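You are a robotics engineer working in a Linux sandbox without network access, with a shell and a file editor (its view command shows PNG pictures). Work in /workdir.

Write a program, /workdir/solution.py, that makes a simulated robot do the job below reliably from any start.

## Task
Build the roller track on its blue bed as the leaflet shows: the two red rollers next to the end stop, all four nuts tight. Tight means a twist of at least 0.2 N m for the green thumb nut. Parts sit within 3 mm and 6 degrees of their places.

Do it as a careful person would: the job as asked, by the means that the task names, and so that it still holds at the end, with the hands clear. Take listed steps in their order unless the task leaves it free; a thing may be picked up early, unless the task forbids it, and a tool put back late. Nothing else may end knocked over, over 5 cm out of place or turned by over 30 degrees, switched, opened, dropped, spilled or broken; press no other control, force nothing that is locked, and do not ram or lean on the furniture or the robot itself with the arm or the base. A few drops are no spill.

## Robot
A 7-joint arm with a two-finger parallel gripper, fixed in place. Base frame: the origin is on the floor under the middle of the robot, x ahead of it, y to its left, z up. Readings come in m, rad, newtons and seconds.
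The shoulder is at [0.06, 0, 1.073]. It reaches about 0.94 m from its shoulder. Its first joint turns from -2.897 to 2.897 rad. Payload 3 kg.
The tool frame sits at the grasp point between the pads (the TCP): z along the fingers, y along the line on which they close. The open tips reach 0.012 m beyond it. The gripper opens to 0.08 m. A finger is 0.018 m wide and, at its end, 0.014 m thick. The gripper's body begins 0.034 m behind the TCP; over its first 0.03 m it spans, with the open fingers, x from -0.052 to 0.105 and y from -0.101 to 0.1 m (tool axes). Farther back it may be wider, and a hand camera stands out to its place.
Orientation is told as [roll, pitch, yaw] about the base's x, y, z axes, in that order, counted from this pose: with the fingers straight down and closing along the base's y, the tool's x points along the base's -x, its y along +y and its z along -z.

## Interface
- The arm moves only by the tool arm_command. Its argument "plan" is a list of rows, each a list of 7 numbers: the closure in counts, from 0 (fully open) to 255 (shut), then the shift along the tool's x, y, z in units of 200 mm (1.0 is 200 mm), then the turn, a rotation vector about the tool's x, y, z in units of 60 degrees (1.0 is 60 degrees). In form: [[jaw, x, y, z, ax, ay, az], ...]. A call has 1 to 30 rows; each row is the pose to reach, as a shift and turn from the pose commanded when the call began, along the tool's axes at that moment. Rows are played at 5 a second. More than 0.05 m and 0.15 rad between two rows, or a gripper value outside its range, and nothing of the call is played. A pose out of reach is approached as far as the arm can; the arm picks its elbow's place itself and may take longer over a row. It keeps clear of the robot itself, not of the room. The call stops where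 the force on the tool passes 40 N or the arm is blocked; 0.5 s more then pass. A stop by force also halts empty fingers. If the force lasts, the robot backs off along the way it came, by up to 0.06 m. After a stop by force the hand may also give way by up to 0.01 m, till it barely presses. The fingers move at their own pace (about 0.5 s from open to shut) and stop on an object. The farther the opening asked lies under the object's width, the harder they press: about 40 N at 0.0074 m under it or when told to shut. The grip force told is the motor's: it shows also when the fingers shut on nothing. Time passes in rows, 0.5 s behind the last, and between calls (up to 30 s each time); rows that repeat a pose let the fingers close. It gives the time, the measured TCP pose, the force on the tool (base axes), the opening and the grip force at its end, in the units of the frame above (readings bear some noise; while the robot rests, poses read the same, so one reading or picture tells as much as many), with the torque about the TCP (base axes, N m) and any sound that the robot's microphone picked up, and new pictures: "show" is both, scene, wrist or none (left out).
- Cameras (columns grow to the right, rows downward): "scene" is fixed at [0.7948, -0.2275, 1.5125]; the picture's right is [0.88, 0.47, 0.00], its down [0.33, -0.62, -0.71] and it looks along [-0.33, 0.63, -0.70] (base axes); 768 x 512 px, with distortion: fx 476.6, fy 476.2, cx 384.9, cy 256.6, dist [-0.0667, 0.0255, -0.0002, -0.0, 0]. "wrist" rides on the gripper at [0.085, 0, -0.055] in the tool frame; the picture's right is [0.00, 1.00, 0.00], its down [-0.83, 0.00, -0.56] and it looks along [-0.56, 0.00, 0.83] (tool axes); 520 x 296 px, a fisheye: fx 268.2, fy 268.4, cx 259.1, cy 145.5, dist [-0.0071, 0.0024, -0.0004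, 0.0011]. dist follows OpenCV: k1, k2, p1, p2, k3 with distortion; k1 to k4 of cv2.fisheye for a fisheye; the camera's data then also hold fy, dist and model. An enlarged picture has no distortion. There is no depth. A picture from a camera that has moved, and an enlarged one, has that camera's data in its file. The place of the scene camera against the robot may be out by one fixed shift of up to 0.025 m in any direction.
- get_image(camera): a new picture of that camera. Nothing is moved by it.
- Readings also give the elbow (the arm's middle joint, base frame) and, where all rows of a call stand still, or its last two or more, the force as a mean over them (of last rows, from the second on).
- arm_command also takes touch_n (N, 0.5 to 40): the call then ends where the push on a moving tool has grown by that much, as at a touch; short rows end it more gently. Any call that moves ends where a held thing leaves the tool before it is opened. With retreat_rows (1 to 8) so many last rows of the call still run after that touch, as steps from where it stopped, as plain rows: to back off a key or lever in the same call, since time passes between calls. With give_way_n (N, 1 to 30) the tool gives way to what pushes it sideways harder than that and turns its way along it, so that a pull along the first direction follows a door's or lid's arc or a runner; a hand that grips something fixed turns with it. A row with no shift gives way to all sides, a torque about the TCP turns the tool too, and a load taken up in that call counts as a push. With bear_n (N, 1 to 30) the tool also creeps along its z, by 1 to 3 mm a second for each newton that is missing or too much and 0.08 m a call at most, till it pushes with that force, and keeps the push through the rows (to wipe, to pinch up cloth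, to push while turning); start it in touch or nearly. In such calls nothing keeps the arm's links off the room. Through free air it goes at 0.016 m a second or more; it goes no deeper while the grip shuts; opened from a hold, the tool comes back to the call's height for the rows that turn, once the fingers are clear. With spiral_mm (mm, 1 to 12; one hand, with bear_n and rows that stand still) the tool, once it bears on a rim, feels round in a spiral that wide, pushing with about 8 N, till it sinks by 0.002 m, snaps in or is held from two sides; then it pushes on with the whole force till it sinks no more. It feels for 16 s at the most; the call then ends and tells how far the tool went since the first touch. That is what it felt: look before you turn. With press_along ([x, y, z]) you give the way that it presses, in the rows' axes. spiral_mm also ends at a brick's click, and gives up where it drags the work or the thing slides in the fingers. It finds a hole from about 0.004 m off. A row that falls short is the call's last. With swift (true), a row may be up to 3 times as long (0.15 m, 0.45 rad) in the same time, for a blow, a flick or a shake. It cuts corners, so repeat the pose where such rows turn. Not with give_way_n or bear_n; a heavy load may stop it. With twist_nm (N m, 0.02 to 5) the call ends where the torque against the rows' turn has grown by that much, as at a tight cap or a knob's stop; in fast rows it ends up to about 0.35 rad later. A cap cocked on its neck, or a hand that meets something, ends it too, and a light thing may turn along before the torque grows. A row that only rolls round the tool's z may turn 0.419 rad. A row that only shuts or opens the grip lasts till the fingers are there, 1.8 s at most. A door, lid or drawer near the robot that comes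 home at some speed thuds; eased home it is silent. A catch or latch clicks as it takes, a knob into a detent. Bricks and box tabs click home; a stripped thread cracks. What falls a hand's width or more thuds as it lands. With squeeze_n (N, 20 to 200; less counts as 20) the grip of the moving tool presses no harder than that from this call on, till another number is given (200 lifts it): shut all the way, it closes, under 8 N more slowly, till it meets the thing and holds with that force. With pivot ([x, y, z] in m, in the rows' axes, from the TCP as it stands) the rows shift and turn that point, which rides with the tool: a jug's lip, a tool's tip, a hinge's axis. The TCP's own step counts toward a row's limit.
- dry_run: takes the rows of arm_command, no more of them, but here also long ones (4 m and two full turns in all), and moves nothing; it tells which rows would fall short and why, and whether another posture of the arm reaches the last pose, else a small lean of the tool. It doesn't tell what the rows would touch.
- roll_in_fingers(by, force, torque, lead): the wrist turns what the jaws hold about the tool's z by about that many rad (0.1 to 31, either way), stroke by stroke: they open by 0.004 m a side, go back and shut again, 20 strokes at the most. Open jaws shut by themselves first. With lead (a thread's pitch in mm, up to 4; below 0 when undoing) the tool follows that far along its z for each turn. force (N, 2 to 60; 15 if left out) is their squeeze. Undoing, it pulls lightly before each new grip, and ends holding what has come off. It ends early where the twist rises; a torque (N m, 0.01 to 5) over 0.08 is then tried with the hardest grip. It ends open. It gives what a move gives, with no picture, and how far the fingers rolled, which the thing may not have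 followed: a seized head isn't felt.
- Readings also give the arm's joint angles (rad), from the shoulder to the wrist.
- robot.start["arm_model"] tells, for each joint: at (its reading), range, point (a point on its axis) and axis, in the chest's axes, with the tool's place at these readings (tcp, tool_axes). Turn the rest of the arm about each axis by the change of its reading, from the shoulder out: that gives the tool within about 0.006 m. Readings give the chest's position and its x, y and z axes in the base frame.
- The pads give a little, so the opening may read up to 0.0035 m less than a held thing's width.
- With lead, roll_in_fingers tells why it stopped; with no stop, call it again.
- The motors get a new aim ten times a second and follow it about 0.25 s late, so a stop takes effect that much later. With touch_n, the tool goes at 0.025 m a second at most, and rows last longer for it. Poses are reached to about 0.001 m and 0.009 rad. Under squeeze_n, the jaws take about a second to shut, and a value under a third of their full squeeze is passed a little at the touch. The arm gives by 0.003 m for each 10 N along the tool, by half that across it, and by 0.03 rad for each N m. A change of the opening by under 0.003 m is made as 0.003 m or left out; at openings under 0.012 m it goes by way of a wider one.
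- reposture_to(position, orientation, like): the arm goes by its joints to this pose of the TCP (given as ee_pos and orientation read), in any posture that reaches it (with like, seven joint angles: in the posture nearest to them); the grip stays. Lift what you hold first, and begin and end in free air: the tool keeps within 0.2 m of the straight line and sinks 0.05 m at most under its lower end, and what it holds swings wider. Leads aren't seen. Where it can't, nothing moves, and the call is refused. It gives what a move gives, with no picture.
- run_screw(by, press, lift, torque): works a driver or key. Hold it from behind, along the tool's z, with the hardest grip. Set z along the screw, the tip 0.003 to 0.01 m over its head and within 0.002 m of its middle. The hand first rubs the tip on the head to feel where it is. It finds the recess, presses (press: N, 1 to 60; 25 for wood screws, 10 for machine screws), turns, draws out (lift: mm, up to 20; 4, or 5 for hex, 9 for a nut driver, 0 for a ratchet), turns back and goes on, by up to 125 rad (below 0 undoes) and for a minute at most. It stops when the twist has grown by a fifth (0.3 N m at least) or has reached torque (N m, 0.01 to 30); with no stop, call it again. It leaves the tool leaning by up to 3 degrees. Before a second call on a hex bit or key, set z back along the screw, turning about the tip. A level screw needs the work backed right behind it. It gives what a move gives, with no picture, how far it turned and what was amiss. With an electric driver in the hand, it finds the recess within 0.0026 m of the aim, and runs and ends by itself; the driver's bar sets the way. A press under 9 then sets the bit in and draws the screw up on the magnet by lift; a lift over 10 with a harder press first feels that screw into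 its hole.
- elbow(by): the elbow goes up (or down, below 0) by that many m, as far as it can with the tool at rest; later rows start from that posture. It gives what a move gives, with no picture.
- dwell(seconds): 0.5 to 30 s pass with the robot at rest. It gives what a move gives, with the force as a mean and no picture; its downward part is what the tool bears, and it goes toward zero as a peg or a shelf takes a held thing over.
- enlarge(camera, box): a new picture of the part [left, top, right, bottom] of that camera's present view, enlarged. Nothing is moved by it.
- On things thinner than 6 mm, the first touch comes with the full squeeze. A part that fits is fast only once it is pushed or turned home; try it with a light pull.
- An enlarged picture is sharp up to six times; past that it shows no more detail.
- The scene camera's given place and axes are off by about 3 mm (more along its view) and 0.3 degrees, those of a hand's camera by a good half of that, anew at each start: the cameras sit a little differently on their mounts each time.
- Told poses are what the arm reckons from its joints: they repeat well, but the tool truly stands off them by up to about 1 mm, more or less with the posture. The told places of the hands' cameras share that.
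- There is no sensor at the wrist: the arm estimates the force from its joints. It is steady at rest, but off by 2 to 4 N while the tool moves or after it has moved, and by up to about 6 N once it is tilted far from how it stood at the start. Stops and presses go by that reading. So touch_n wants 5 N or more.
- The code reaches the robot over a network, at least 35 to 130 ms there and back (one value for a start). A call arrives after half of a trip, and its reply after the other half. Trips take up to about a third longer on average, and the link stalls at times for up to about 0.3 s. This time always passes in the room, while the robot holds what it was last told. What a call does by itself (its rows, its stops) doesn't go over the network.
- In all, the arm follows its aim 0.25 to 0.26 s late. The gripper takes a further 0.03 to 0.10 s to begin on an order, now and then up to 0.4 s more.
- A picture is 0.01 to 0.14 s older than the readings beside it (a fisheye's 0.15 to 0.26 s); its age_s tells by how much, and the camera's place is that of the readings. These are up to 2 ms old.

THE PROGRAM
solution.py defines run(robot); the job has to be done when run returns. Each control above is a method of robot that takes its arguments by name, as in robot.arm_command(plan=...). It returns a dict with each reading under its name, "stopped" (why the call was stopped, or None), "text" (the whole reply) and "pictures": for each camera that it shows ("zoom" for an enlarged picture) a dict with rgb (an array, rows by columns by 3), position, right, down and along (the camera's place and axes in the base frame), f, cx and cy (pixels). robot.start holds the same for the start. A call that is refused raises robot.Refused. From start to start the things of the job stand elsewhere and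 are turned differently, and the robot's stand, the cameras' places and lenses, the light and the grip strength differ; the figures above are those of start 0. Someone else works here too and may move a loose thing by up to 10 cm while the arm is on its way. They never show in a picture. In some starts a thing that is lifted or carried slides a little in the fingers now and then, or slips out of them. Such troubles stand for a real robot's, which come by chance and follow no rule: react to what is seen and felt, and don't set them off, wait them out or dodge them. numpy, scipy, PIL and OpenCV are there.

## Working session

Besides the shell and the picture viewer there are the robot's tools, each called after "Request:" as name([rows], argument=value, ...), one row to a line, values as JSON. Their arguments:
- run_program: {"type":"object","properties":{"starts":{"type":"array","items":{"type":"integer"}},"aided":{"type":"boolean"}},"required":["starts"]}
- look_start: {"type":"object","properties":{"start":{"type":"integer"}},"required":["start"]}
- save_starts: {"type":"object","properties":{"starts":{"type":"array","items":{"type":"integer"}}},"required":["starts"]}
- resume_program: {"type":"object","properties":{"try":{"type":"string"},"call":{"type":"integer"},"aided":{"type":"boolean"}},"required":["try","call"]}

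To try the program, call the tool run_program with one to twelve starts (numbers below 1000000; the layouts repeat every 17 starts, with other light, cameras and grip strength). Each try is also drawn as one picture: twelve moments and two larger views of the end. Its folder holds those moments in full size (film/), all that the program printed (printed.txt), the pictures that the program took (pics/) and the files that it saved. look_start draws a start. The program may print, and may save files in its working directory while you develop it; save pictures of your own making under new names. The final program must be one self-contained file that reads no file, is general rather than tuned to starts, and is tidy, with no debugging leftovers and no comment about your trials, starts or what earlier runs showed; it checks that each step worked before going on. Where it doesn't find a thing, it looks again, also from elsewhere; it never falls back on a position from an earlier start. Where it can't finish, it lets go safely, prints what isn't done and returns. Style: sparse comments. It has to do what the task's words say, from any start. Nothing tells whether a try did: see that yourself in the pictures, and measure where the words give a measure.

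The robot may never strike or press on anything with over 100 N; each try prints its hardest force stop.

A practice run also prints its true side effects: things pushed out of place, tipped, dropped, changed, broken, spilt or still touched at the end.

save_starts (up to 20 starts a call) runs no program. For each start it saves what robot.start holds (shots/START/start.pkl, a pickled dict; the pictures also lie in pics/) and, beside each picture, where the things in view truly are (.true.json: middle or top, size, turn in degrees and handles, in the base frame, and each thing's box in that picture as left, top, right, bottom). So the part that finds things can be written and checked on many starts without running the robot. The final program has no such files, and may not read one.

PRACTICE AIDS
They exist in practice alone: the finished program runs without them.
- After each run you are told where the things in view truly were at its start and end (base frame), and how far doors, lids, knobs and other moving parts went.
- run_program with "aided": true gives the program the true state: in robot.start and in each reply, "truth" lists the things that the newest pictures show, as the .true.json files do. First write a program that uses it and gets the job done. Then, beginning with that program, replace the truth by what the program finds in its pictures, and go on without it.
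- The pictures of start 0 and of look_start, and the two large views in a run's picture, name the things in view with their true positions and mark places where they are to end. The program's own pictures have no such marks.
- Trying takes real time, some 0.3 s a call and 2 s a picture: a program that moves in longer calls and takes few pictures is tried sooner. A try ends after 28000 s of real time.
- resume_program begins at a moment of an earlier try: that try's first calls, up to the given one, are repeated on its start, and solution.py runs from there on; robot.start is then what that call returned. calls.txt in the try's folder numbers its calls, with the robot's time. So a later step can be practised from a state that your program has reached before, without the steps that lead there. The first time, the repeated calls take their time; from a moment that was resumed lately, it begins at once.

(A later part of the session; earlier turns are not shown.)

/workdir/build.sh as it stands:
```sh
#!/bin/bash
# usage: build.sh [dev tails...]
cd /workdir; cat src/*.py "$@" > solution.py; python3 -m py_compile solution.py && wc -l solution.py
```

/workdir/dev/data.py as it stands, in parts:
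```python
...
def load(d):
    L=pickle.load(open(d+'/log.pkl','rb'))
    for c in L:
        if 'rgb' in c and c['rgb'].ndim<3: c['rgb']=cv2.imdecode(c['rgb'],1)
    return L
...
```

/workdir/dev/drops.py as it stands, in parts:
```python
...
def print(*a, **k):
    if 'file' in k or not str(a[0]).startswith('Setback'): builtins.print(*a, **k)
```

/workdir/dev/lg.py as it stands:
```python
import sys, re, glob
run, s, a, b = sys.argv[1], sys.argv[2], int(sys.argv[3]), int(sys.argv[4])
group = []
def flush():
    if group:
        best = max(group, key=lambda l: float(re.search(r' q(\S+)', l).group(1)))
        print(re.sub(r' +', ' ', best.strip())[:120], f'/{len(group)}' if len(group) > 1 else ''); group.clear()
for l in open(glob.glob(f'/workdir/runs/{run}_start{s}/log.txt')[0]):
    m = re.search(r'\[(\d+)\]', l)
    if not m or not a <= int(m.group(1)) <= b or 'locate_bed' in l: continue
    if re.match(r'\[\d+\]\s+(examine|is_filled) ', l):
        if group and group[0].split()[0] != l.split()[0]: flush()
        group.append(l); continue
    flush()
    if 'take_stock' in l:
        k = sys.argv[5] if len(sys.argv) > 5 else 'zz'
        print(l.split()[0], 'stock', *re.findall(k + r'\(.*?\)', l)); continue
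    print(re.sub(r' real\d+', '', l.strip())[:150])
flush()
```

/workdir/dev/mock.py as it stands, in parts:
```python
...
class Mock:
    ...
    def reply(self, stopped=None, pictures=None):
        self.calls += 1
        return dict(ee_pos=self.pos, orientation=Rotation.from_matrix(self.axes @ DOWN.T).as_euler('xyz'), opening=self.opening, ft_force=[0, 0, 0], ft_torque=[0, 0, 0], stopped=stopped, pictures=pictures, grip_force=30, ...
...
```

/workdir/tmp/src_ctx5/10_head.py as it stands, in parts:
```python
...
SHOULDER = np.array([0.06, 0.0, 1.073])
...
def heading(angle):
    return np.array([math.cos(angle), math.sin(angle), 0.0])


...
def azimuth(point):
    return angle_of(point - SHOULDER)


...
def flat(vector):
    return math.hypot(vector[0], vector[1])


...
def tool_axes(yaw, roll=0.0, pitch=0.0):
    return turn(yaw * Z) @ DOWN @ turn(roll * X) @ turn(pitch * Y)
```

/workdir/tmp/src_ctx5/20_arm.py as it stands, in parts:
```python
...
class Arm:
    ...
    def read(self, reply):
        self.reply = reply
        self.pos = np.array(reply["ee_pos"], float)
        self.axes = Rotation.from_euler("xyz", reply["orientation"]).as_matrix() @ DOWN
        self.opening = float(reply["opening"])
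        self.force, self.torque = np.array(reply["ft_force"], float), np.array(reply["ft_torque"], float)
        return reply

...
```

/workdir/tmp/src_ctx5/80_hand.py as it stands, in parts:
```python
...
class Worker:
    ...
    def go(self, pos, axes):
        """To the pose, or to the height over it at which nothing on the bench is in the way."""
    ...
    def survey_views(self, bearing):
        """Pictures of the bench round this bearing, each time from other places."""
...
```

View /workdir/tmp/a.png

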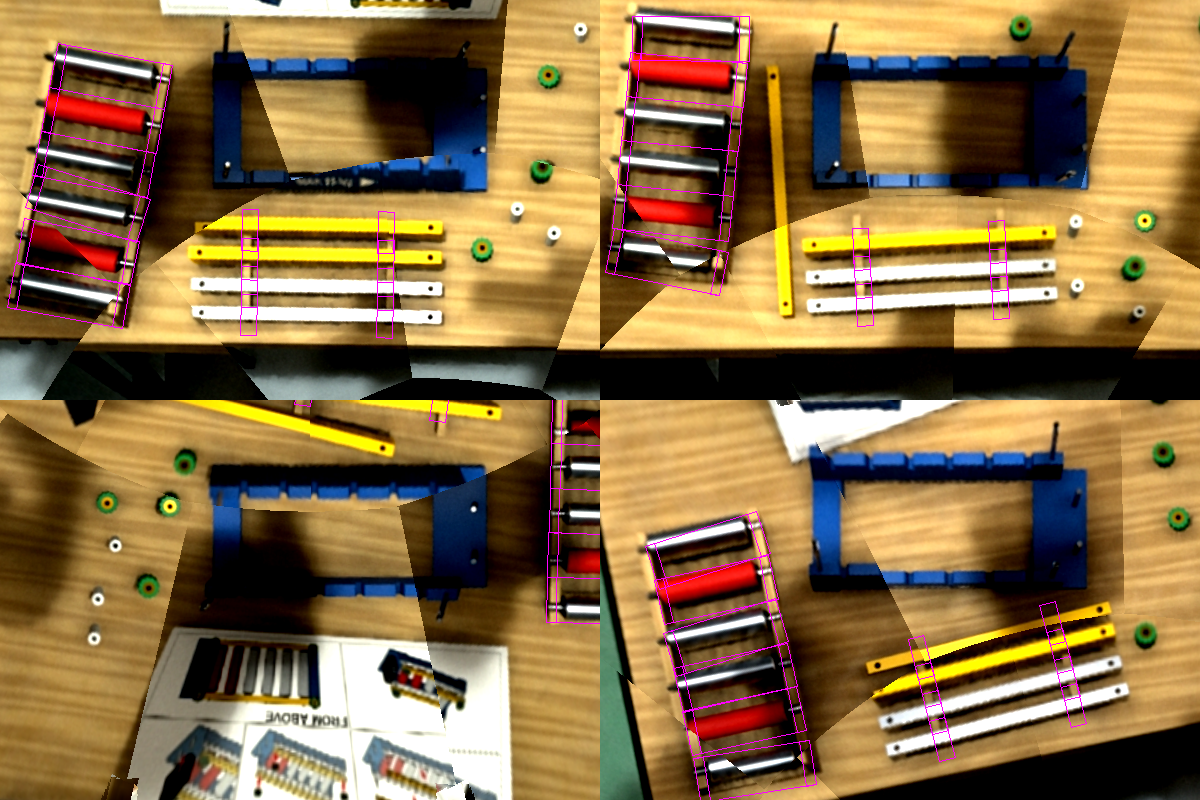

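```bash
cd /workdir && python3 dev/lg.py 024 411 325 400 re | head -20; grep -n -B8 "could not take the red" runs/024_start411/moves.txt | head -24 | cut -c1-170; echo ----; python3 dev/lg.py 024 408 1345 1550 en | head -50
```

```text
! [332]  out of reach, approached as far as the arm can: row 8 (row 8: joint 1 at its end (1 is at the shoulder); short by 0.032 m and 0.052 rad)
! [334]  out of reach, approached as far as the arm can: row 2 (row 2: joint 1 at its end (1 is at the shoulder); short by 0.042 m and 0.07 rad)
! [336]  out of reach, approached as far as the arm can: row 2 (row 2: joint 1 at its end (1 is at the shoulder); short by 0.043 m and 0.07 rad)
[337] stock re(98 646 764) re(137 691 764)
[337] GIVEUP steel roller
[337] fill red roller (69 0 34)
! [338]  out of reach, approached as far as the arm can: row 2 (row 2: joint 1 at its end (1 is at the shoulder); short by 0.039 m and 0.14 rad)
[340] examine red ro z14 q0.72 d(14.6 -0.1 0.3) r(0.0 0.0 2.7) E(11.7 1.9 -10.3) /2
! [342]  out of reach, approached as far as the arm can: row 2 (row 2: joint 1 at its end (1 is at the shoulder); short by 0.038 m and 0.122 rad)
! [343]  out of reach, approached as far as the arm can: row 3 (row 3: joint 1 at its end (1 is at the shoulder); short by 0.007 m and 0.0 rad)
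! [344]  out of reach, approached as far as the arm can: row 2 (row 2: joint 1 at its end (1 is at the shoulder); short by 0.005 m and 0.0 rad)
! [345]  out of reach, approached as far as the arm can: row 2 (row 2: joint 1 at its end (1 is at the shoulder); short by 0.005 m and 0.0 rad)
! [346]  out of reach, approached as far as the arm can: row 2 (row 2: joint 1 at its end (1 is at the shoulder); short by 0.006 m and 0.0 rad)
! [347]  out of reach, approached as far as the arm can: row 1 (row 1: joint 1 at its end (1 is at the shoulder); short by 0.036 m and 0.122 rad)
! [348]  out of reach, approached as far as the arm can: row 1 (row 1: joint 1 at its end (1 is at the shoulder); short by 0.035 m and 0.122 rad)
! [349]  out of reach, approached as far as the arm can: row 1 (row 1: joint 1 at its end (1 is at the shoulder); short by 0.039 m and 0.122 rad)
! [350]  out of reach, approached as far as the arm can: row 2 (row 2: joint 1 at its end (1 is at the shoulder); short by 0.006 m and 0.0 rad)
! [351]  out of reach, approached as far as the arm can: row 2 (row 2: joint 1 at its end (1 is at the shoulder); short by 0.006 m and 0.0 rad)
! [352]  out of reach, approached as far as the arm can: row 2 (row 2: joint 1 at its end (1 is at the shoulder); short by 0.007 m and 0.0 rad)
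! [353]  out of reach, approached as far as the arm can: row 3 (row 3: joint 1 at its end (1 is at the shoulder); short by 0.006 m and 0.0 rad)
355-347 t1033 arm_15  p(465.8 471.7 1024.9) o(0.0 -1.4 47.5) F(0.9 0.3 1.8) T(0.00 0.12 0.17) op37.0/0  out of reach, approached as far as the arm can: row 1 (row 1: join
356-348 t1034 arm_15  p(462.9 473.0 1023.0) o(0.0 -1.3 48.0) F(1.0 -0.9 1.7) T(0.11 0.21 0.16) op37.0/0  out of reach, approached as far as the arm can: row 1 (row 1: joi
357-349 t1034 arm_14  p(460.2 473.5 1021.4) o(0.2 -1.6 48.9) F(1.9 0.0 1.6) T(-0.14 0.34 0.14) op37.0/0  out of reach, approached as far as the arm can: row 1 (row 1: joi
358-350 t1036 arm_30 touch_n=6 p(457.4 475.0 1019.7) o(0.2 -1.6 48.9) F(0.6 0.0 0.2) T(-0.07 0.22 0.14) op37.0/0  out of reach, approached as far as the arm can: row 2 (r
359-351 t1036 arm_30 touch_n=6 p(454.5 475.6 1016.9) o(0.3 -1.8 48.5) F(0.0 1.1 1.4) T(-0.08 0.17 0.14) op37.0/0  out of reach, approached as far as the arm can: row 2 (r
360-352 t1038 arm_30 touch_n=6 p(452.3 476.3 1015.0) o(0.3 -1.9 48.0) F(2.0 0.1 1.8) T(-0.02 0.31 0.09) op37.0/0  out of reach, approached as far as the arm can: row 2 (r
361-353 t1039 arm_8 touch_n=6 p(445.3 478.6 1010.3) o(0.6 -2.3 48.0) F(2.4 0.7 1.1) T(-0.04 0.42 0.16) op37.0/0  out of reach, approached as far as the arm can: row 3 (ro
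362-354 t1040 arm_3  p(445.4 478.6 1010.4) o(0.6 -2.3 48.0) F(2.5 0.7 1.2) T(-0.04 0.42 0.17) op37.0/0  
363:## TROUBLE the fingers could not take the red roller
--
440-413 t1170 arm_2 touch_n=6 p(409.8 483.9 1030.0) o(0.3 -0.9 53.1) F(0.7 -0.9 -1.0) T(-0.02 0.15 0.19) op37.4/0  
441-414 t1170 arm_14  p(403.1 485.1 1025.5) o(0.5 -1.3 54.6) F(-0.3 -0.7 1.2) T(-0.03 0.07 0.14) op37.4/0  out of reach, approached as far as the arm can: row 1 (row 1: j
442-415 t1171 arm_14  p(401.6 486.3 1023.9) o(0.5 -1.3 55.1) F(0.1 0.3 0.8) T(-0.11 0.13 0.03) op37.4/0  out of reach, approached as far as the arm can: row 1 (row 1: joi
443-416 t1172 arm_14  p(399.9 486.7 1023.0) o(0.3 -2.0 55.6) F(0.2 0.1 0.6) T(0.01 0.10 0.12) op37.4/0  out of reach, approached as far as the arm can: row 1 (row 1: join
444-417 t1173 arm_30 touch_n=6 p(398.6 486.8 1022.2) o(0.3 -2.0 55.6) F(0.9 0.4 0.2) T(0.05 0.15 0.06) op37.4/0  out of reach, approached as far as the arm can: row 1 (ro
445-418 t1174 arm_30 touch_n=6 p(397.7 487.8 1021.4) o(0.3 -2.0 55.6) F(0.9 0.9 -0.3) T(-0.11 0.19 0.01) op37.4/0  out of reach, approached as far as the arm can: row 1 (
446-419 t1175 arm_30 touch_n=6 p(396.7 488.0 1020.0) o(0.3 -2.0 55.1) F(1.5 -0.4 -0.3) T(0.02 0.20 0.08) op37.4/0  out of reach, approached as far as the arm can: row 1 (
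447-420 t1176 arm_3  p(396.8 488.0 1020.0) o(0.3 -2.0 55.1) F(1.6 -0.4 -0.3) T(0.01 0.21 0.09) op37.4/0  
448:## TROUBLE the fingers could not take the red roller
--
555-480 t1320 arm_15  p(482.8 467.0 1007.9) o(0.2 -1.3 44.5) F(2.2 -0.3 -0.1) T(-0.08 0.34 0.07) op36.5/0  out of reach, approached as far as the arm can: row 1 (row 1: j
556-481 t1321 arm_15  p(479.4 468.0 1005.7) o(0.5 -1.7 45.6) F(2.3 -0.2 0.0) T(-0.01 0.33 0.19) op36.5/0  out of reach, approached as far as the arm can: row 1 (row 1: jo
557-482 t1322 arm_15  p(476.1 469.5 1003.8) o(0.5 -1.7 46.0) F(1.1 -0.4 0.9) T(0.11 0.07 0.18) op36.5/0  out of reach, approached as far as the arm can: row 1 (row 1: joi
558-483 t1323 arm_30 touch_n=6 p(473.4 470.8 1001.7) o(0.5 -1.7 46.1) F(1.0 -0.4 0.5) T(0.10 0.10 0.18) op36.5/0  out of reach, approached as far as the arm can: row 2 (r
----
[1345] DROP end stop d86 from(330 -97 30) at(330 -96 152) -> end st(336 -148 12)90
[1345] TROUBLE the part slipped out of the fingers
! [1359]  out of reach, approached as far as the arm can: row 5 (row 5: joint 1 at its end (1 is at the shoulder); short by 0.032 m and 0.052 rad)
! [1361]  out of reach, approached as far as the arm can: row 2 (row 2: joint 1 at its end (1 is at the shoulder); short by 0.04 m and 0.052 rad)
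! [1363]  out of reach, approached as far as the arm can: row 2 (row 2: joint 1 at its end (1 is at the shoulder); short by 0.041 m and 0.052 rad)
[1364] stock en(920 596 769)
[1364] fill end stop (173 0 38)
! [1365]  out of reach, approached as far as the arm can: row 2 (row 2: joint 1 at its end (1 is at the shoulder); short by 0.013 m and 0.105 rad)
[1367] examine end st z29 q0.48 d(0.9 -0.1 -0.0) r(0.0 0.0 0.9) (919.2 596.8 768.9) 
! [1368]  out of reach, approached as far as the arm can: row 2 (row 2: joint 1 at its end (1 is at the shoulder); short by 0.015 m and 0.105 rad)
[1371] examine end st z29 q0.52 d(0.8 0.4 -0.0) r(0.0 0.0 1.1) (918.9 596.3 768.8) /30
[1371] make_room end stop (919 596 769) end stop (615 411 778)
[1371] drag end stop (919 596 769)
[1371] TROUBLE no end stop can be taken
! [1385]  out of reach, approached as far as the arm can: row 8 (row 8: joint 1 at its end (1 is at the shoulder); short by 0.03 m and 0.052 rad)
! [1387]  out of reach, approached as far as the arm can: row 2 (row 2: joint 1 at its end (1 is at the shoulder); short by 0.043 m and 0.07 rad)
! [1389]  out of reach, approached as far as the arm can: row 2 (row 2: joint 1 at its end (1 is at the shoulder); short by 0.041 m and 0.07 rad)
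[1390] stock en(598 191 750)
[1390] fill end stop (173 0 38)
[1393] examine end st z29 q0.47 d(-10.5 -11.4 0.0) r(0.0 0.0 -0.0) E(-9.3 -10.5 17.9) 
[1397] examine end st! z11 q0.95 d(-1.4 0.8 0.7) r(0.0 0.0 0.0) E(-0.2 -0.4 -0.2) /7
[1397] turn_up end stop (600 191 751)
[1400] examine end st z29 q0.51 d(-9.2 -11.0 -0.0) r(0.0 0.0 0.1) E(-9.4 -10.7 17.8) 
[1404] examine end st! z10 q0.98 d(-0.0 0.6 0.1) r(0.0 0.1 0.0) E(-0.2 -0.6 -0.1) /7
[1411]   inspect_grip end st! z106 q0.71 d(-0.0 -3.9 0.2) r(0.0 -0.1 -0.1) E(-0.3 -4.4 0.1)
[1411] grip lean45 yaw-1.0 held(10.6 0.2 23.8) op57.1 grip41
! [1421]  out of reach, approached as far as the arm can: row 14 (row 14: joint 1 at its end (1 is at the shoulder); short by 0.003 m and 0.07 rad)
[1423] examine end st z29 q0.77 d(3.0 7.8 0.0) r(0.0 0.0 0.2) E(2.7 1.9 -21.1) 
[1427] examine end st! z51 q0.90 d(-0.7 5.6 -0.1) r(-0.3 -0.3 -0.2) E(-1.2 -0.3 -0.4) /7
[1427] turn_up end stop (701 300 791)
! [1428]  out of reach, approached as far as the arm can: row 12 (row 12: joint 1 at its end (1 is at the shoulder); short by 0.007 m and 0.122 rad)
[1430] examine end st z29 q0.64 d(3.8 6.8 0.0) r(0.0 0.0 -5.6) E(2.8 6.8 -21.1) 
[1434] examine end st! z50 q0.98 d(-1.1 0.6 0.3) r(-0.2 0.0 0.0) E(0.0 0.3 -0.1) /7
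[1441]   inspect_grip end st! z149 q0.30 d(-0.1 0.0 0.4) r(-0.0 -0.4 -0.0) E(0.0 -0.7 0.6)
[1441] TROUBLE the end stop has shifted in the fingers
! [1463]  out of reach, approached as far as the arm can: row 2 (row 2: joint 1 at its end (1 is at the shoulder); short by 0.026 m and 0.035 rad)
! [1465]  out of reach, approached as far as the arm can: row 2 (row 2: joint 1 at its end (1 is at the shoulder); short by 0.043 m and 0.07 rad)
[1466] stock en(700 302 789)
[1466] fill end stop (173 0 38)
! [1467]  out of reach, approached as far as the arm can: row 8 (row 8: joint 1 at its end (1 is at the shoulder); short by 0.004 m and 0.0 rad)
[1469] examine end st z29 q0.78 d(2.0 1.6 0.1) r(0.0 0.0 0.1) E(2.1 1.4 -21.1) 
[1473] examine end st! z50 q0.95 d(-1.1 0.3 -0.5) r(-0.1 0.0 0.0) E(0.0 0.1 -0.3) /7
[1473] turn_up end stop (700 302 790)
[1476] examine end st z29 q0.76 d(3.1 3.2 0.1) r(0.0 0.0 0.2) E(3.0 3.3 -21.0) 
[1480] examine end st! z50 q0.92 d(-1.0 0.2 -0.4) r(0.0 0.0 -0.0) E(0.2 0.3 -0.5) /7
[1487]   inspect_grip end st! z149 q0.65 d(-0.1 -0.5 0.3) r(-0.0 0.0 0.0) E(0.3 -1.0 0.1)
[1487] grip lean45 yaw0.7 held(27.7 -0.5 31.0) op21.1 grip41
[1487] TROUBLE arm_command was refused: row 2 steps farther than a row can; nothing moved
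! [1508]  out of reach, approached as far as the arm can: row 2 (row 2: joint 1 at its end (1 is at the shoulder); short by 0.029 m and 0.035 rad)
! [1510]  out of reach, approached as far as the arm can: row 2 (row 2: joint 1 at its end (1 is at the shoulder); short by 0.041 m and 0.052 rad)
```

```bash
cd /workdir && for d in runs/023_* runs/024_*; do echo "$(basename $d) $(grep -c 'out of reach' $d/log.txt) first: $(grep -m1 'out of reach' $d/log.txt | sed 's/out of reach, approached as far as the arm can//' | cut -c1-130) | $(grep -o 'joint [0-9] at its end\|: [a-z ]*too far[a-z ]*\|(row [0-9]*: [a-z ]*' $d/log.txt | sed 's/(row [0-9]*: //' | sort | uniq -c | tr '\n' ' ' | tr -s ' ')"; done; ls runs/024_start411 | grep -v fit_ | head; head -c 1200 runs/024_start411/calls.txt
```

```text
023_start391 0 first:  | 
023_start392 0 first:  | 
023_start394 0 first:  | 
023_start395 0 first:  | 
023_start396 0 first:  | 
023_start397 0 first:  | 
023_start399 0 first:  | 
023_start401 0 first:  | 
023_start402 0 first:  | 
023_start403 0 first:  | 
023_start404 0 first:  | 
023_start407 0 first:  | 
024_start408 29 first:    ! [1305]  : row 2 (row 2: joint 1 at its end (1 is at the shoulder); short by 0.03 m and 0.035 rad) |  29 joint 
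024_start409 56 first:    ! [746]  : row 7 (row 7: joint 1 at its end (1 is at the shoulder); short by 0.024 m and 0.035 rad) |  56 joint 
024_start410 0 first:  | 
024_start411 158 first:    ! [306]  : row 7 (row 7: joint 1 at its end (1 is at the shoulder); short by 0.034 m and 0.052 rad) |  157 joint 1 the arm would meet the robot 
024_start412 0 first:  | 
024_start413 0 first:  | 
024_start414 0 first:  | 
024_start415 33 first:    ! [342]  : row 4 (row 4: joint 1 at its end (1 is at the shoulder); short by 0.01 m and 0.017 rad) |  33 joint 
024_start416 0 first:  | 
024_start417 0 first:  | 
024_start418 0 first:  | 
024_start419 0 first:  | 
calls.txt
film
film.png
fits.pkl
log.txt
moves.txt
pics
printed.txt
solution.py
1 0.1 s get_image
2 0.2 s get_image
3 3.1 s arm_command
4 7.4 s arm_command
5 7.5 s get_image
6 10.1 s arm_command
7 10.2 s get_image
8 12.8 s arm_command
9 12.9 s get_image
10 15.5 s arm_command
11 15.6 s get_image
12 18.7 s arm_command
13 18.8 s get_image
14 21.8 s arm_command
15 21.9 s get_image
16 24.9 s arm_command
17 25.0 s get_image
18 28.0 s arm_command
19 28.1 s get_image
20 31.1 s arm_command
21 31.2 s get_image
22 61.9 s arm_command
23 62.0 s enlarge
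24 64.8 s arm_command
25 64.8 s enlarge
26 69.4 s arm_command
27 69.5 s enlarge
28 72.2 s arm_command
29 72.3 s enlarge
30 76.8 s arm_command
31 76.9 s enlarge
32 79.7 s arm_command
33 79.8 s enlarge
34 84.1 s arm_command
35 84.2 s enlarge
36 86.9 s arm_command
37 87.0 s enlarge
38 91.5 s arm_command
39 91.6 s enlarge
40 95.0 s arm_command
41 95.1 s enlarge
42 99.6 s arm_command
43 99.7 s enlarge
44 102.8 s arm_command
45 102.9 s enlarge
46 105.6 s arm_command
47 105.8 s enlarge
48 108.7 s arm_command
49 108.8 s enlarge
50 143.0 s arm_command
51 143.1 s enlarge
52 143.2 s enlarge
53 143.3 s get_image
54 151.6 s arm_command
55 151.7 s enlarge
56 151.8 s enlarge
57 155.8 s arm_command
58 157.7 s arm_command
59 161.1 s arm_comm
```

```bash
cd /workdir && python3 - <<'E'
import pickle
s = pickle.load(open('shots/7/start.pkl','rb'))
print(s.keys()); print(s['arm_model']); print(s['text'][:900])
E
cat dev/mock.py | head -90
```

```text
dict_keys(['stopped', 'text', 'time', 'ee_pos', 'orientation', 'ft_force', 'ft_torque', 'opening', 'grip_force', 'joint angles', 'elbow', 'chest position', 'chest axes', 'pictures', 'arm_model'])
{'at': [1.03097, -0.36896, 0.7374, 2.58955, 0.32655, 0.858, 1.51634], 'range': [[-2.86234, 2.86234], [-1.72788, 1.72788], [-2.86234, 2.86234], [0.10472, 3.03687], [-2.86234, 2.86234], [-0.57596, 3.12414], [-3.64774, 2.07694]], 'point': [[0.06, 0.0, 0.0], [0.06, 0.0, 0.0], [0.0014, -0.0977, 0.2947], [-0.0169, -0.0204, 0.3168], [-0.0246, 0.3221, 0.1246], [-0.0246, 0.3221, 0.1246], [-0.0197, 0.4099, 0.0176]], 'axis': [[0.0, 0.0, 1.0], [-0.8578, 0.514, 0.0], [-0.1853, -0.3093, 0.9327], [-0.9573, -0.1575, -0.2424], [0.0415, 0.7551, -0.6543], [-0.9985, 0.0549, 0.0001], [-0.0001, -0.0004, -1.0]], 'slides': [False, False, False, False, False, False, False], 'tcp':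 [-0.0198, 0.4099, -0.0824], 'tool_axes': [[-1.0, 0.0005, 0.0001], [0.0005, 1.0, -0.0004], [-0.0001, -0.0004, -1.0]]}
time: 0.0
ee_pos: [-0.0197, 0.41, 0.9905]
orientation: [0.0, 0.0, -0.001]
ft_force: [0.0, 0.0, 0.0]
ft_torque: [0.0, 0.0, 0.0]
opening: 0.08
grip_force: 0.1
joint angles: [1.031, -0.368, 0.738, 2.59, 0.326, 0.859, 1.517]
elbow: [-0.017, -0.0199, 1.3901]
chest position: [0.0001, -0.0001, 1.0732]
chest axes: [[1.0, 0.0, 0.0], [0.0, 1.0, 0.0], [0.0, 0.0, 1.0]]
# usage: python3 dev/mock.py layouts...   control-flow smoke test with a perfect robot and perfect sight
exec(open('/workdir/dev/replay.py').read())
import traceback
START = pickle.load(open('/workdir/shots/0/start.pkl', 'rb'))
class Mock:
    class Refused(Exception): pass
    def __init__(self):
        self.start = START; self.pos = np.array(START['ee_pos']); self.axes = DOWN.copy(); self.opening = .08; self.calls = 0; self.spun = 0; self.width = 0; self.least = 1
    def reply(self, stopped=None, pictures=None):
        self.calls += 1
        return dict(ee_pos=self.pos, orientation=Rotation.from_matrix(self.axes @ DOWN.T).as_euler('xyz'), opening=self.opening, ft_force=[0, 0, 0], ft_torque=[0, 0, 0], stopped=stopped, pictures=pictures, grip_force=30, text='', time=0)
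    def get_image(self, camera): return self.reply(pictures=START['pictures'])
    def enlarge(self, camera, box):
        assert 0 <= box[0] < box[2] <= 520 and 0 <= box[1] < box[3] <= 296, box
        return self.reply(pictures={'zoom': START['pictures']['wrist']})
    def arm_command(self, plan, **o):
        assert 1 <= len(plan) <= 30
        p0, a0 = self.pos, self.axes
        for r in plan:
            p, a = p0 + a0 @ np.array(r[1:4]) * .2, a0 @ turn(np.array(r[4:]) * math.pi / 3)
            s = rotvec(self.axes.T @ a)
            if np.linalg.norm(p - self.pos) > .05 or np.linalg.norm(s) > (.419 if flat(s) < 1e-3 else .15): raise self.Refused('row too long')
            self.pos, self.axes = p, a
            self.least = min(self.least, spare_reach(p, a))
            if not YAW_RANGE[0] - .2 < wrist_yaw(p, a) < YAW_RANGE[1] + .2: print('YAW', wrist_yaw(p, a))
        self.opening = max(.08 * (1 - plan[-1][0] / 255), self.width if plan[-1][0] > 250 else 0)
        if 'twist_nm' in o:
            self.spun += 1
            if self.spun > 3: return self.reply('the torque grew by the amount asked')
        return self.reply()
def play(k, scene=''):
    global fit, identify
    b, V = layout(k); robot = Mock(); B = Builder(robot); out = []
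    def find_work():
        B.bench = bench = b; B.calibrated = True
        b.chart = Chart(V, SHOULDER * [1, 1, 0] + 0.5 * heading(azimuth(b.bed.pos)) + b.height * Z, 0.62)
        b.chart.explain(b.things())
        for p in b.loose:
            if p.kind is STEEL:
                t = min([t for t in truths(k) if t.kind is STEEL], key=lambda t: flat(t.pos - p.pos)); p.pos, p.axes = t.pos, t.axes
            b.note_stand(p)
    B.bench = b; B.find_work = find_work; B.survey = lambda: B.survey_views(azimuth(b.bed.pos))
    fit = lambda part, views, free, others=(): (part, 1.0)
    identify = lambda part, *a, **k: (part, 1.0)
    grip, tighten, aside = B.grip, B.tighten, B.move_aside
    def g(part, pos, axes):
        robot.width = jaw_width(part, axes[:, 1]) - MM; room = b.room(part.pos, part)
        gap = room.gap(pos, axes, jaw_width(part, axes[:, 1]) + part.kind.slack)
        if gap < 2.5 * MM or lean_of(axes) > .3: out.append(f'{part.kind.name[:3]}:L{math.degrees(lean_of(axes)):.0f}g{gap * 1e3:.1f}')
        grip(part, pos, axes)
    def t(seat): robot.width = .025; robot.spun = 0; tighten(seat)
    def a(part): out.append('ASIDE-' + part.kind.name[:3]); return aside(part)
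    B.grip, B.tighten, B.move_aside = g, t, a
    if scene:
        find_work(); B.find_work = None; B.tried = True
        kind = dict(spacer=SPACER, nut=NUT, stop=STOP, rail=RAIL, keeper=KEEPER, hem=RAIL)[scene]
        for s in SEATS[:first_step(kind)]:
            b.built.append(s); b.loose.remove(b.supply(s.kind)[0])
        p = b.supply(kind)[0]
        if scene == 'hem': q = b.supply(kind)[1]; p.pos = q.pos + (p.pos - q.pos) * .55
        else: q = lying(kind, turn(.3 * (kind not in BARS) * Z) @ p.level @ postures(kind)[1], p.pos, underside(p)); p.pos, p.axes = q.pos, q.axes
        def snap(part, *a, **k):
            return lying(part.kind, part.level @ posture_of(part), part.pos, underside(part)), 1.0
        identify = snap
        for name in ('turn_up', 'drag', 'make_room', 'set_down'):
            def wrap_(name=name, old=getattr(B, name)):
                def new(*a):
                    t = time.time(); r = old(*a); out.append(f'{name}={bool(r)}/{time.time() - t:.0f}s' + (f'/L{math.degrees(lean_of(a[1])):.0f}' if name == 'set_down' else '')); return r
                setattr(B, name, new)
            wrap_()
        globals()['MOST_SETBACKS'] = 0
    t0 = time.time(); B.build(); B.withdraw()
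    print(k, scene, len(b.built), f'calls{robot.calls} reach{robot.least * 1e3:.0f}', *out, f'{time.time() - t0:.0f}s', flush=True)
if __name__ == '__main__':
    for k in sys.argv[1:]:
        try: play(int(k.split(':')[0]), *k.split(':')[1:])
        except Exception: print(k, traceback.format_exc()[-600:])
```

```bash
cd /workdir && cat > dev/elbow.py <<'E'

def run(robot):
    w = Worker(robot); w.eye.picture = lambda *a: None
    J = lambda: ' '.join(f'{q:.2f}' for q in w.arm.reply['joint angles']) + f" elb z{w.arm.reply['elbow'][2]:.3f} az{azimuth(w.arm.pos):.2f} r{flat(w.arm.pos - SHOULDER):.2f}"
    print('start', J())
    for k in range(4):
        w.survey_views(0.9); print(k, J())
    r = w.arm.read(robot.elbow(by=0.3)); print('elbow', J(), r['stopped'], r['time'], r['text'][-200:])
    w.go(SHOULDER * [1, 1, 0] + 0.37 * heading(0.9) + 1.04 * Z, tool_axes(0.9)); print('near', J())
    for k in range(3):
        w.survey_views(0.9); print(k, J())
    w.go(SHOULDER * [1, 1, 0] + 0.37 * heading(0.9) + 1.04 * Z, tool_axes(0.9)); print('near', J())
    r = w.arm.read(robot.elbow(by=0.3)); print('elbow', J(), r['stopped'], r['time'], r['text'][-200:])
    r = w.arm.read(robot.reposture_to(position=w.arm.reply['ee_pos'], orientation=w.arm.reply['orientation'], like=[0.9, -0.3, 0, 2.4, 0, 0.8, 0])); print('repost', J(), r['stopped'], r['time'], r['text'][-200:])
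E
./build.sh dev/elbow.py
```

```text
1803 solution.py
```

Request:
run_program(starts=[411], aided=true)

```text
start 411: the program ran to its end; ended at 205 s after 76 calls; force stops 0; side effects: none; picture: runs/025_start411/film.png
truly, at the start (base frame, m): track bed middle [0.435, 0.502, 0.783], turned -44.0 degrees; steel roller middle [0.099, 0.65, 0.764], turned -134.0 degrees; steel roller middle [0.294, 0.851, 0.764], turned -134.0 degrees; steel roller middle [0.177, 0.731, 0.764], turned -134.0 degrees; steel roller middle [0.216, 0.771, 0.764], turned -134.0 degrees; red brake roller middle [0.138, 0.69, 0.764], turned -134.0 degrees; red brake roller middle [0.255, 0.811, 0.764], turned -134.0 degrees; keeper bar middle [0.266, 0.34, 0.753], turned -46.0 degrees; yellow guide rail middle [0.316, 0.389, 0.756], turned -46.0 degrees; keeper bar middle [0.291, 0.364, 0.753], turned -46.0 degrees; yellow guide rail middle [0.217, 0.61, 0.746], turned 41.0 degrees; short spacer middle [0.443, 0.152, 0.749], turned -6.0 degrees; short spacer middle [0.564, 0.549, 0.749], turned 66.0 degrees; short spacer middle [0.56, 0.329, 0.749], turned -154.0 degrees; short spacer middle [0.48, 0.126, 0.749], turned 20.0 degrees; end stop middle [0.612, 0.175, 0.77], turned -144.0 degrees
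truly, at the end (base frame, m): track bed middle [0.435, 0.502, 0.783], turned -44.0 degrees; steel roller middle [0.099, 0.65, 0.764], turned -134.0 degrees; steel roller middle [0.294, 0.851, 0.764], turned -134.0 degrees; steel roller middle [0.177, 0.731, 0.764], turned -134.0 degrees; steel roller middle [0.216, 0.771, 0.764], turned -134.0 degrees; red brake roller middle [0.138, 0.69, 0.764], turned -134.0 degrees; red brake roller middle [0.255, 0.811, 0.764], turned -134.0 degrees; keeper bar middle [0.266, 0.34, 0.753], turned -46.0 degrees; yellow guide rail middle [0.316, 0.389, 0.756], turned -46.0 degrees; keeper bar middle [0.291, 0.364, 0.753], turned -46.0 degrees; yellow guide rail middle [0.217, 0.61, 0.746], turned 41.0 degrees; short spacer middle [0.443, 0.152, 0.749], turned -6.0 degrees; short spacer middle [0.564, 0.549, 0.749], turned 66.0 degrees; short spacer middle [0.56, 0.329, 0.749], turned -154.0 degrees; short spacer middle [0.48, 0.126, 0.749], turned 20.0 degrees; end stop middle [0.612, 0.175, 0.77], turned -144.0 degrees
start 0.24 -0.38 0.03 2.57 0.01 0.95 0.26 elb z1.397 az0.27 r0.41
0 1.16 0.40 0.61 1.69 -0.25 1.13 0.15 elb z1.338 az1.69 r0.65
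1 1.13 0.33 0.62 1.78 -0.21 1.10 0.13 elb z1.351 az1.68 r0.63
2 1.13 0.50 0.43 1.50 -0.22 1.19 0.12 elb z1.314 az1.48 r0.69
3 1.52 0.20 0.40 1.92 -0.09 1.04 0.07 elb z1.368 az1.89 r0.60
elbow 1.52 0.20 0.40 1.92 -0.09 1.04 0.07 elb z1.368 az1.89 r0.60 None 110.4 1, 1.042, 0.065]
elbow: [0.035, 0.1381, 1.3681]
out of reach, approached as far as the arm can: row 1
chest position: [0.0, 0.0, 1.0731]
chest axes: [[1.0, 0.0, 0.0], [0.0, 1.0, 0.0], [0.0, 0.0, 1.0]]
near 1.00 -0.51 -0.09 2.66 -0.05 0.99 0.04 elb z1.389 az0.90 r0.37
0 1.55 0.62 0.07 1.25 -0.05 1.27 0.02 elb z1.282 az1.60 r0.73
1 1.66 0.33 0.03 1.70 -0.02 1.11 0.01 elb z1.345 az1.69 r0.65
2 1.71 0.27 -0.02 1.79 0.01 1.07 0.00 elb z1.355 az1.69 r0.63
near 1.26 -0.54 -0.35 2.65 -0.21 1.02 0.16 elb z1.384 az0.90 r0.37
elbow 0.98 -0.51 -0.08 2.66 -0.04 1.00 0.03 elb z1.389 az0.90 r0.37 None 203.7 , 0.998, 0.028]
elbow: [0.0189, -0.072, 1.3891]
out of reach, approached as far as the arm can: row 1
chest position: [0.0, 0.0, 1.0731]
chest axes: [[1.0, 0.0, 0.0], [0.0, 1.0, 0.0], [0.0, 0.0, 1.0]]
repost 0.73 -0.52 0.17 2.65 0.09 1.00 -0.09 elb z1.388 az0.90 r0.37 None 204.9 0.0
joint angles: [0.728, -0.515, 0.166, 2.655, 0.094, 1.002, -0.087]
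elbow: [-0.012, -0.046, 1.3879]
chest position: [0.0, 0.0, 1.0731]
chest axes: [[1.0, 0.0, 0.0], [0.0, 1.0, 0.0], [0.0, 0.0, 1.0]]
```

```bash
cd /workdir; L() { python3 dev/lg.py 024 "$@" | grep -v 'out of reach' | cut -c1-130; }; echo 418; L 418 825 1010 th | head -44; echo 419; L 419 360 400 ke | head -8; grep -B4 -m1 "on its way up" runs/024_start419/moves.txt | cut -c1-150; echo 409; L 409 200 240 re | head -14
```

```text
418
[830] is_filled guide z67 q0.91 d(-0.0 -0.5 0.1) r(-0.0 -0.1 0.4) E(-0.6 0.4 -0.7) 
[830] fill thumb nut (-142 -68 81)
[832] examine thumb z7 q0.75 d(-0.0 -0.2 0.0) r(0.0 0.0 0.0) (535.9 176.8 747.0) 
! [838] row 11: the held thing left the tool
[838] TROUBLE the part slipped out of the fingers
[858] stock th(620 182 747) th(670 367 747) th(666 120 747) th(507 189 747)
[858] fill thumb nut (-142 -68 81)
[860] examine thumb z7 q0.64 d(2.3 0.9 0.0) r(0.0 0.0 0.0) (509.0 189.8 747.0) 
[867]   inspect_grip thumb  z108 q0.71 d(0.0 0.0 0.6) r(-0.2 -0.0 -0.0) (508.9 189.6 847.8)
[867] grip lean0 yaw0.6 held(0.1 -0.0 5.8) op25.5 grip27
[873]   inspect_grip thumb  z107 q0.73 d(0.0 0.0 -0.0) r(-0.3 0.0 -0.0) (278.9 504.0 847.3)
[877] lower True off(0.3 0.6 1.2) F(-1.9 -1.2 -0.1)
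[878] tighten thumb nut (-142 -68 81)
[980] TROUBLE the nut does not get tight
[1001] stock th(620 183 747) th(670 367 747) th(667 120 747) th(-50 521 792)
[1001] fill thumb nut (-142 -68 81)
[1007] is_filled thumb z77 q0.74 d(-0.3 1.1 -3.1) r(0.0 0.0 0.0) (278.8 504.3 817.4) 
[1009] examine thumb z7 q0.04 d(10.3 11.6 -0.0) r(0.0 0.0 0.0) (-50.3 536.8 746.9) 
419
! [361]  heard: thud
[364] DROP keeper bar d89 from(73 -217 12) at(73 -217 113) ->
[364] TROUBLE the part slipped out of the fingers
[383] stock ke(456 303 752)
[383] fill keeper bar (0 -68 41)
[387] examine keeper z11 q0.97 d(-0.6 -0.2 -1.2) r(0.0 0.4 0.1) E(-0.4 0.6 -1.8) /4
[394]   inspect_grip keeper z106 q1.00 d(-0.0 -0.0 0.0) r(0.0 -0.1 -0.0) E(-0.3 0.3 -1.8)
[394] grip lean0 yaw-1.4 held(-0.3 0.0 5.3) op13.6 grip21
##   inspect_grip keeper z60 q0.95 d(-0.0 -0.1 -0.6) r(-0.0 -0.4 -0.0) E(0.4 0.1 0.6)
## lower False off(0.4 0.3 19.0) F(0.0 -0.7 1.0)
413 t950 arm_12 touch_n=15 p(490.1 465.0 802.1) o(0.3 -0.1 -37.5) F(1.0 -0.1 -2.3) T(0.15 0.28 0.11) op13.6/20 row 3: TOUCH 
414 t951 arm_12 touch_n=15 p(490.1 465.0 802.2) o(0.3 -0.1 -37.6) F(1.3 -0.3 -3.3) T(0.10 0.32 0.03) op13.6/21 row 3: TOUCH 
## TROUBLE the hand was stopped on its way up
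409
[204] DROP red roller d478 from(-287 -205 25) at(69 -0 118) -> red br(50 3 46)93
[204] TROUBLE the part slipped out of the fingers
[223] stock re(157 640 764) re(513 512 764)
[223] fill red roller (69 0 34)
[231] is_filled red ro z44 q0.36 d(0.4 -3.0 -4.8) r(0.0 3.3 0.2) E(-1.9 -21.5 -1.5) /3
[234] examine red ro z25 q0.85 d(0.6 0.3 0.8) r(0.0 0.0 0.2) E(-0.2 0.7 0.5) /2
[235] TROUBLE there is no clear way for the hand
```

```bash
cd /workdir && awk '$1>=877 && $1<=905' runs/024_start418/moves.txt | cut -c1-140; echo ...; awk '$1>=968 && $1<=980' runs/024_start418/moves.txt | cut -c1-140; echo 419;  awk '$1>=398 && $1<=412' runs/024_start419/moves.txt | cut -c1-200
```

```text
877 t2190 arm_3 touch_n=6 p(279.0 503.9 827.4) o(0.2 -0.4 134.5) F(-1.9 -1.2 -0.1) T(0.07 -0.35 0.11) op25.5/27 row 2: TOUCH 
878 t2192 arm_3  p(279.0 503.9 827.4) o(0.2 -0.4 134.5) F(-2.0 -1.1 -0.6) T(0.09 -0.36 0.12) op31.5/0  
879 t2194 arm_7 touch_n=15 p(278.7 504.0 851.6) o(0.2 -0.4 134.5) F(-0.6 -0.2 -1.5) T(-0.06 -0.29 -0.12) op31.5/0  
880 t2195 arm_3  p(278.7 504.0 851.6) o(0.2 -0.4 134.5) F(-0.6 -0.3 -1.5) T(-0.06 -0.30 -0.13) op35.5/0  
881 t2200 arm_21  p(278.3 504.0 852.0) o(0.0 -0.1 -104.6) F(-0.3 0.8 -0.5) T(-0.11 -0.14 -0.05) op35.5/0  
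882 t2202 arm_7 touch_n=6 p(278.5 504.0 828.6) o(0.0 -0.1 -104.6) F(-2.0 0.2 0.7) T(0.03 -0.22 0.13) op35.5/0  
883 t2204 arm_3 squeeze_n=32 p(278.5 504.0 828.6) o(0.0 -0.1 -104.6) F(-2.0 0.2 0.5) T(0.04 -0.23 0.13) op25.5/27  
884 t2206 arm_8 twist_nm=0.28 p(278.3 504.0 828.5) o(-0.1 -0.2 77.2) F(0.3 -0.7 3.9) T(0.04 -0.17 -0.07) op25.5/27  
885 t2209 arm_5 twist_nm=0.28 p(278.4 503.9 828.3) o(-0.2 0.2 -34.0) F(-0.9 -1.5 1.4) T(-0.05 -0.13 0.12) op25.5/27  
886 t2210 arm_3  p(278.4 503.9 827.1) o(-0.2 0.2 -34.0) F(-0.6 -0.6 -0.7) T(-0.10 -0.15 0.11) op36.5/0  
887 t2212 arm_8  p(278.4 503.9 827.4) o(0.1 0.1 144.8) F(-1.0 -0.9 -0.8) T(0.10 -0.17 -0.08) op36.5/0  
888 t2214 arm_5  p(277.8 504.2 827.3) o(0.1 0.2 -104.0) F(-1.0 0.0 -0.2) T(-0.12 -0.19 0.01) op36.5/0  
889 t2215 arm_4  p(278.3 503.7 828.2) o(0.1 0.2 -104.5) F(-0.6 -0.5 -0.5) T(-0.09 -0.10 0.03) op36.5/0  
890 t2217 arm_3 squeeze_n=32 p(278.3 503.7 828.2) o(0.1 0.2 -104.5) F(-0.6 -0.7 -0.4) T(-0.08 -0.10 0.03) op25.4/27  
891 t2219 arm_8 twist_nm=0.28 p(279.1 503.7 828.1) o(0.2 -0.1 77.2) F(-0.6 0.4 -0.3) T(-0.28 -0.11 -0.08) op25.4/27  
892 t2221 arm_5 twist_nm=0.28 p(278.3 503.8 828.1) o(0.1 -0.1 -34.0) F(0.5 -1.0 2.0) T(0.15 -0.05 0.00) op25.4/28  
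893 t2222 arm_3  p(278.5 503.6 827.1) o(0.1 -0.1 -33.9) F(-1.2 0.0 -1.1) T(0.06 -0.09 0.05) op36.3/0  
894 t2224 arm_8  p(278.7 503.7 827.4) o(0.1 0.2 144.6) F(-1.9 -1.8 -1.1) T(-0.09 -0.17 0.06) op36.3/0  
895 t2226 arm_5  p(278.6 503.4 827.0) o(0.2 0.1 -104.1) F(-1.5 -0.8 -0.4) T(0.09 -0.17 -0.14) op36.3/0  
896 t2227 arm_4  p(278.6 503.7 827.9) o(0.2 0.1 -104.6) F(-1.2 -0.6 -0.3) T(0.09 -0.18 -0.09) op36.3/0  
897 t2229 arm_3 squeeze_n=32 p(278.6 503.7 827.9) o(0.2 0.1 -104.6) F(-1.2 -0.6 -0.4) T(0.09 -0.18 -0.09) op25.0/27  
898 t2231 arm_8 twist_nm=0.28 p(278.5 504.1 827.9) o(-0.2 -0.2 77.4) F(-0.4 -1.0 -0.5) T(0.01 -0.12 -0.04) op25.0/27  
899 t2233 arm_5 twist_nm=0.28 p(279.1 503.9 827.8) o(0.1 0.2 -33.8) F(-1.0 -0.1 -0.6) T(0.12 -0.17 -0.03) op25.0/27  
900 t2234 arm_3  p(278.8 504.0 827.7) o(-0.2 0.0 -33.7) F(-1.0 -1.3 -1.5) T(0.22 -0.20 -0.12) op36.0/0  
901 t2237 arm_8  p(278.7 503.8 827.4) o(0.3 0.2 144.7) F(-1.9 -0.6 -1.5) T(-0.08 -0.38 -0.11) op36.0/0  
902 t2238 arm_5  p(278.3 503.9 827.4) o(0.2 0.0 -104.0) F(-2.0 0.7 -1.9) T(-0.22 -0.17 -0.13) op36.0/0  
903 t2240 arm_4  p(278.2 504.2 828.1) o(0.2 -0.1 -104.5) F(-1.5 -0.2 -1.5) T(-0.11 -0.04 -0.14) op36.0/0  
904 t2241 arm_3 squeeze_n=32 p(278.2 504.2 828.1) o(0.2 -0.1 -104.5) F(-1.6 -0.1 -1.5) T(-0.12 -0.05 -0.14) op25.6/27  
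905 t2243 arm_8 twist_nm=0.28 p(278.1 504.2 828.1) o(0.2 -0.1 77.6) F(-1.0 -0.2 -1.5) T(0.01 -0.14 -0.01) op25.6/27  
...
968 t2358 arm_8 twist_nm=0.28 p(278.1 504.1 827.9) o(0.1 0.0 77.4) F(-0.7 -0.6 -0.9) T(0.07 -0.12 -0.10) op25.4/27  
969 t2360 arm_5 twist_nm=0.28 p(278.5 504.0 827.9) o(0.0 0.2 -34.0) F(-1.5 -0.6 3.6) T(-0.08 -0.34 0.00) op25.4/26  
970 t2361 arm_3  p(278.3 503.8 827.5) o(0.0 0.2 -33.6) F(-1.4 -0.5 -0.1) T(-0.06 -0.32 0.02) op36.3/0  
971 t2363 arm_8  p(278.2 504.4 827.3) o(0.0 0.3 144.7) F(-1.2 -0.9 -0.2) T(0.03 -0.24 -0.04) op36.3/0  
972 t2365 arm_5  p(277.8 504.5 827.4) o(0.0 -0.1 -104.0) F(-0.8 -0.3 -0.6) T(-0.09 -0.10 -0.02) op36.3/0  
973 t2366 arm_4  p(278.0 504.0 828.1) o(0.0 -0.1 -104.6) F(-1.1 -0.2 -0.3) T(-0.12 -0.25 -0.02) op36.3/0  
974 t2368 arm_3 squeeze_n=32 p(278.0 503.9 828.1) o(0.0 -0.1 -104.6) F(-1.1 0.1 -0.5) T(-0.14 -0.23 -0.02) op25.1/27  
975 t2371 arm_8 twist_nm=0.28 p(278.6 503.5 828.1) o(0.1 0.3 77.4) F(-1.0 -0.7 -0.5) T(-0.18 -0.15 -0.18) op25.1/27  
976 t2373 arm_5 twist_nm=0.28 p(278.9 504.1 828.2) o(0.2 -0.1 -34.0) F(-1.0 -1.1 2.8) T(-0.03 -0.38 -0.04) op25.1/27  
977 t2374 arm_3  p(278.4 503.9 827.5) o(0.2 -0.1 -33.9) F(-1.8 -0.7 -0.2) T(-0.05 -0.33 0.00) op36.1/0  
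978 t2377 arm_8  p(278.5 504.1 827.2) o(0.2 0.1 144.5) F(-0.5 -0.5 0.5) T(-0.03 -0.11 -0.17) op36.1/0  
979 t2378 arm_5  p(278.0 504.2 827.7) o(0.1 0.0 -104.0) F(-1.0 -0.4 -1.3) T(-0.03 -0.12 -0.03) op36.1/0  
980 t2380 arm_4  p(278.1 503.8 828.4) o(0.0 0.0 -104.4) F(-1.4 0.0 -0.8) T(-0.12 -0.13 -0.04) op36.1/0  
419
399 t928 arm_14  p(490.0 466.0 852.3) o(0.0 -0.2 -37.7) F(0.1 -0.2 0.0) T(-0.07 0.25 0.10) op13.6/21  
401 t930 arm_4 touch_n=6 p(490.0 465.9 844.0) o(0.0 -0.2 -37.7) F(-0.5 -0.5 0.5) T(0.07 0.14 0.10) op13.6/21  
402 t932 arm_13 touch_n=6 p(491.0 465.4 807.6) o(0.1 0.1 -37.7) F(-0.4 -0.8 1.7) T(0.03 0.17 0.04) op13.6/21 row 10: TOUCH 
403 t933 arm_6 touch_n=6 p(491.0 465.4 807.6) o(0.1 0.1 -37.7) F(-0.1 -0.7 1.7) T(-0.01 0.13 0.01) op13.6/21 row 3: TOUCH 
405 t939 arm_3 bear_n=8 spiral_mm=3 press_along p(491.0 465.4 807.5) o(-0.3 0.0 -37.4) F(0.4 -0.4 1.0) T(0.05 0.17 0.01) op13.6/21 row 3: it sank and bears again, or is held from two sides the tool we
406 t940 arm_5 touch_n=6 p(491.0 465.4 807.5) o(-0.3 0.0 -37.4) F(-0.3 -1.0 2.2) T(0.06 0.18 0.00) op13.6/21 row 2: TOUCH 
407 t941 arm_5 touch_n=6 p(491.0 465.4 807.5) o(-0.3 0.0 -37.4) F(-0.5 -0.8 2.1) T(0.03 0.13 0.00) op13.6/21 row 2: TOUCH 
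409 t946 arm_3 bear_n=8 spiral_mm=3 press_along p(490.3 465.3 802.3) o(0.3 -0.1 -37.5) F(0.8 -0.5 0.4) T(-0.01 0.14 0.10) op13.6/21 row 3: it sank and bears again, or is held from two sides the tool w
410 t947 arm_4 touch_n=6 p(490.3 465.3 802.2) o(0.3 -0.1 -37.5) F(0.5 -0.9 1.1) T(0.04 0.20 0.13) op13.6/21 row 2: TOUCH 
411 t948 arm_4 touch_n=6 p(490.4 465.3 802.2) o(0.3 -0.2 -37.5) F(0.0 -0.7 1.0) T(0.03 0.18 0.13) op13.6/22 row 2: TOUCH 
```

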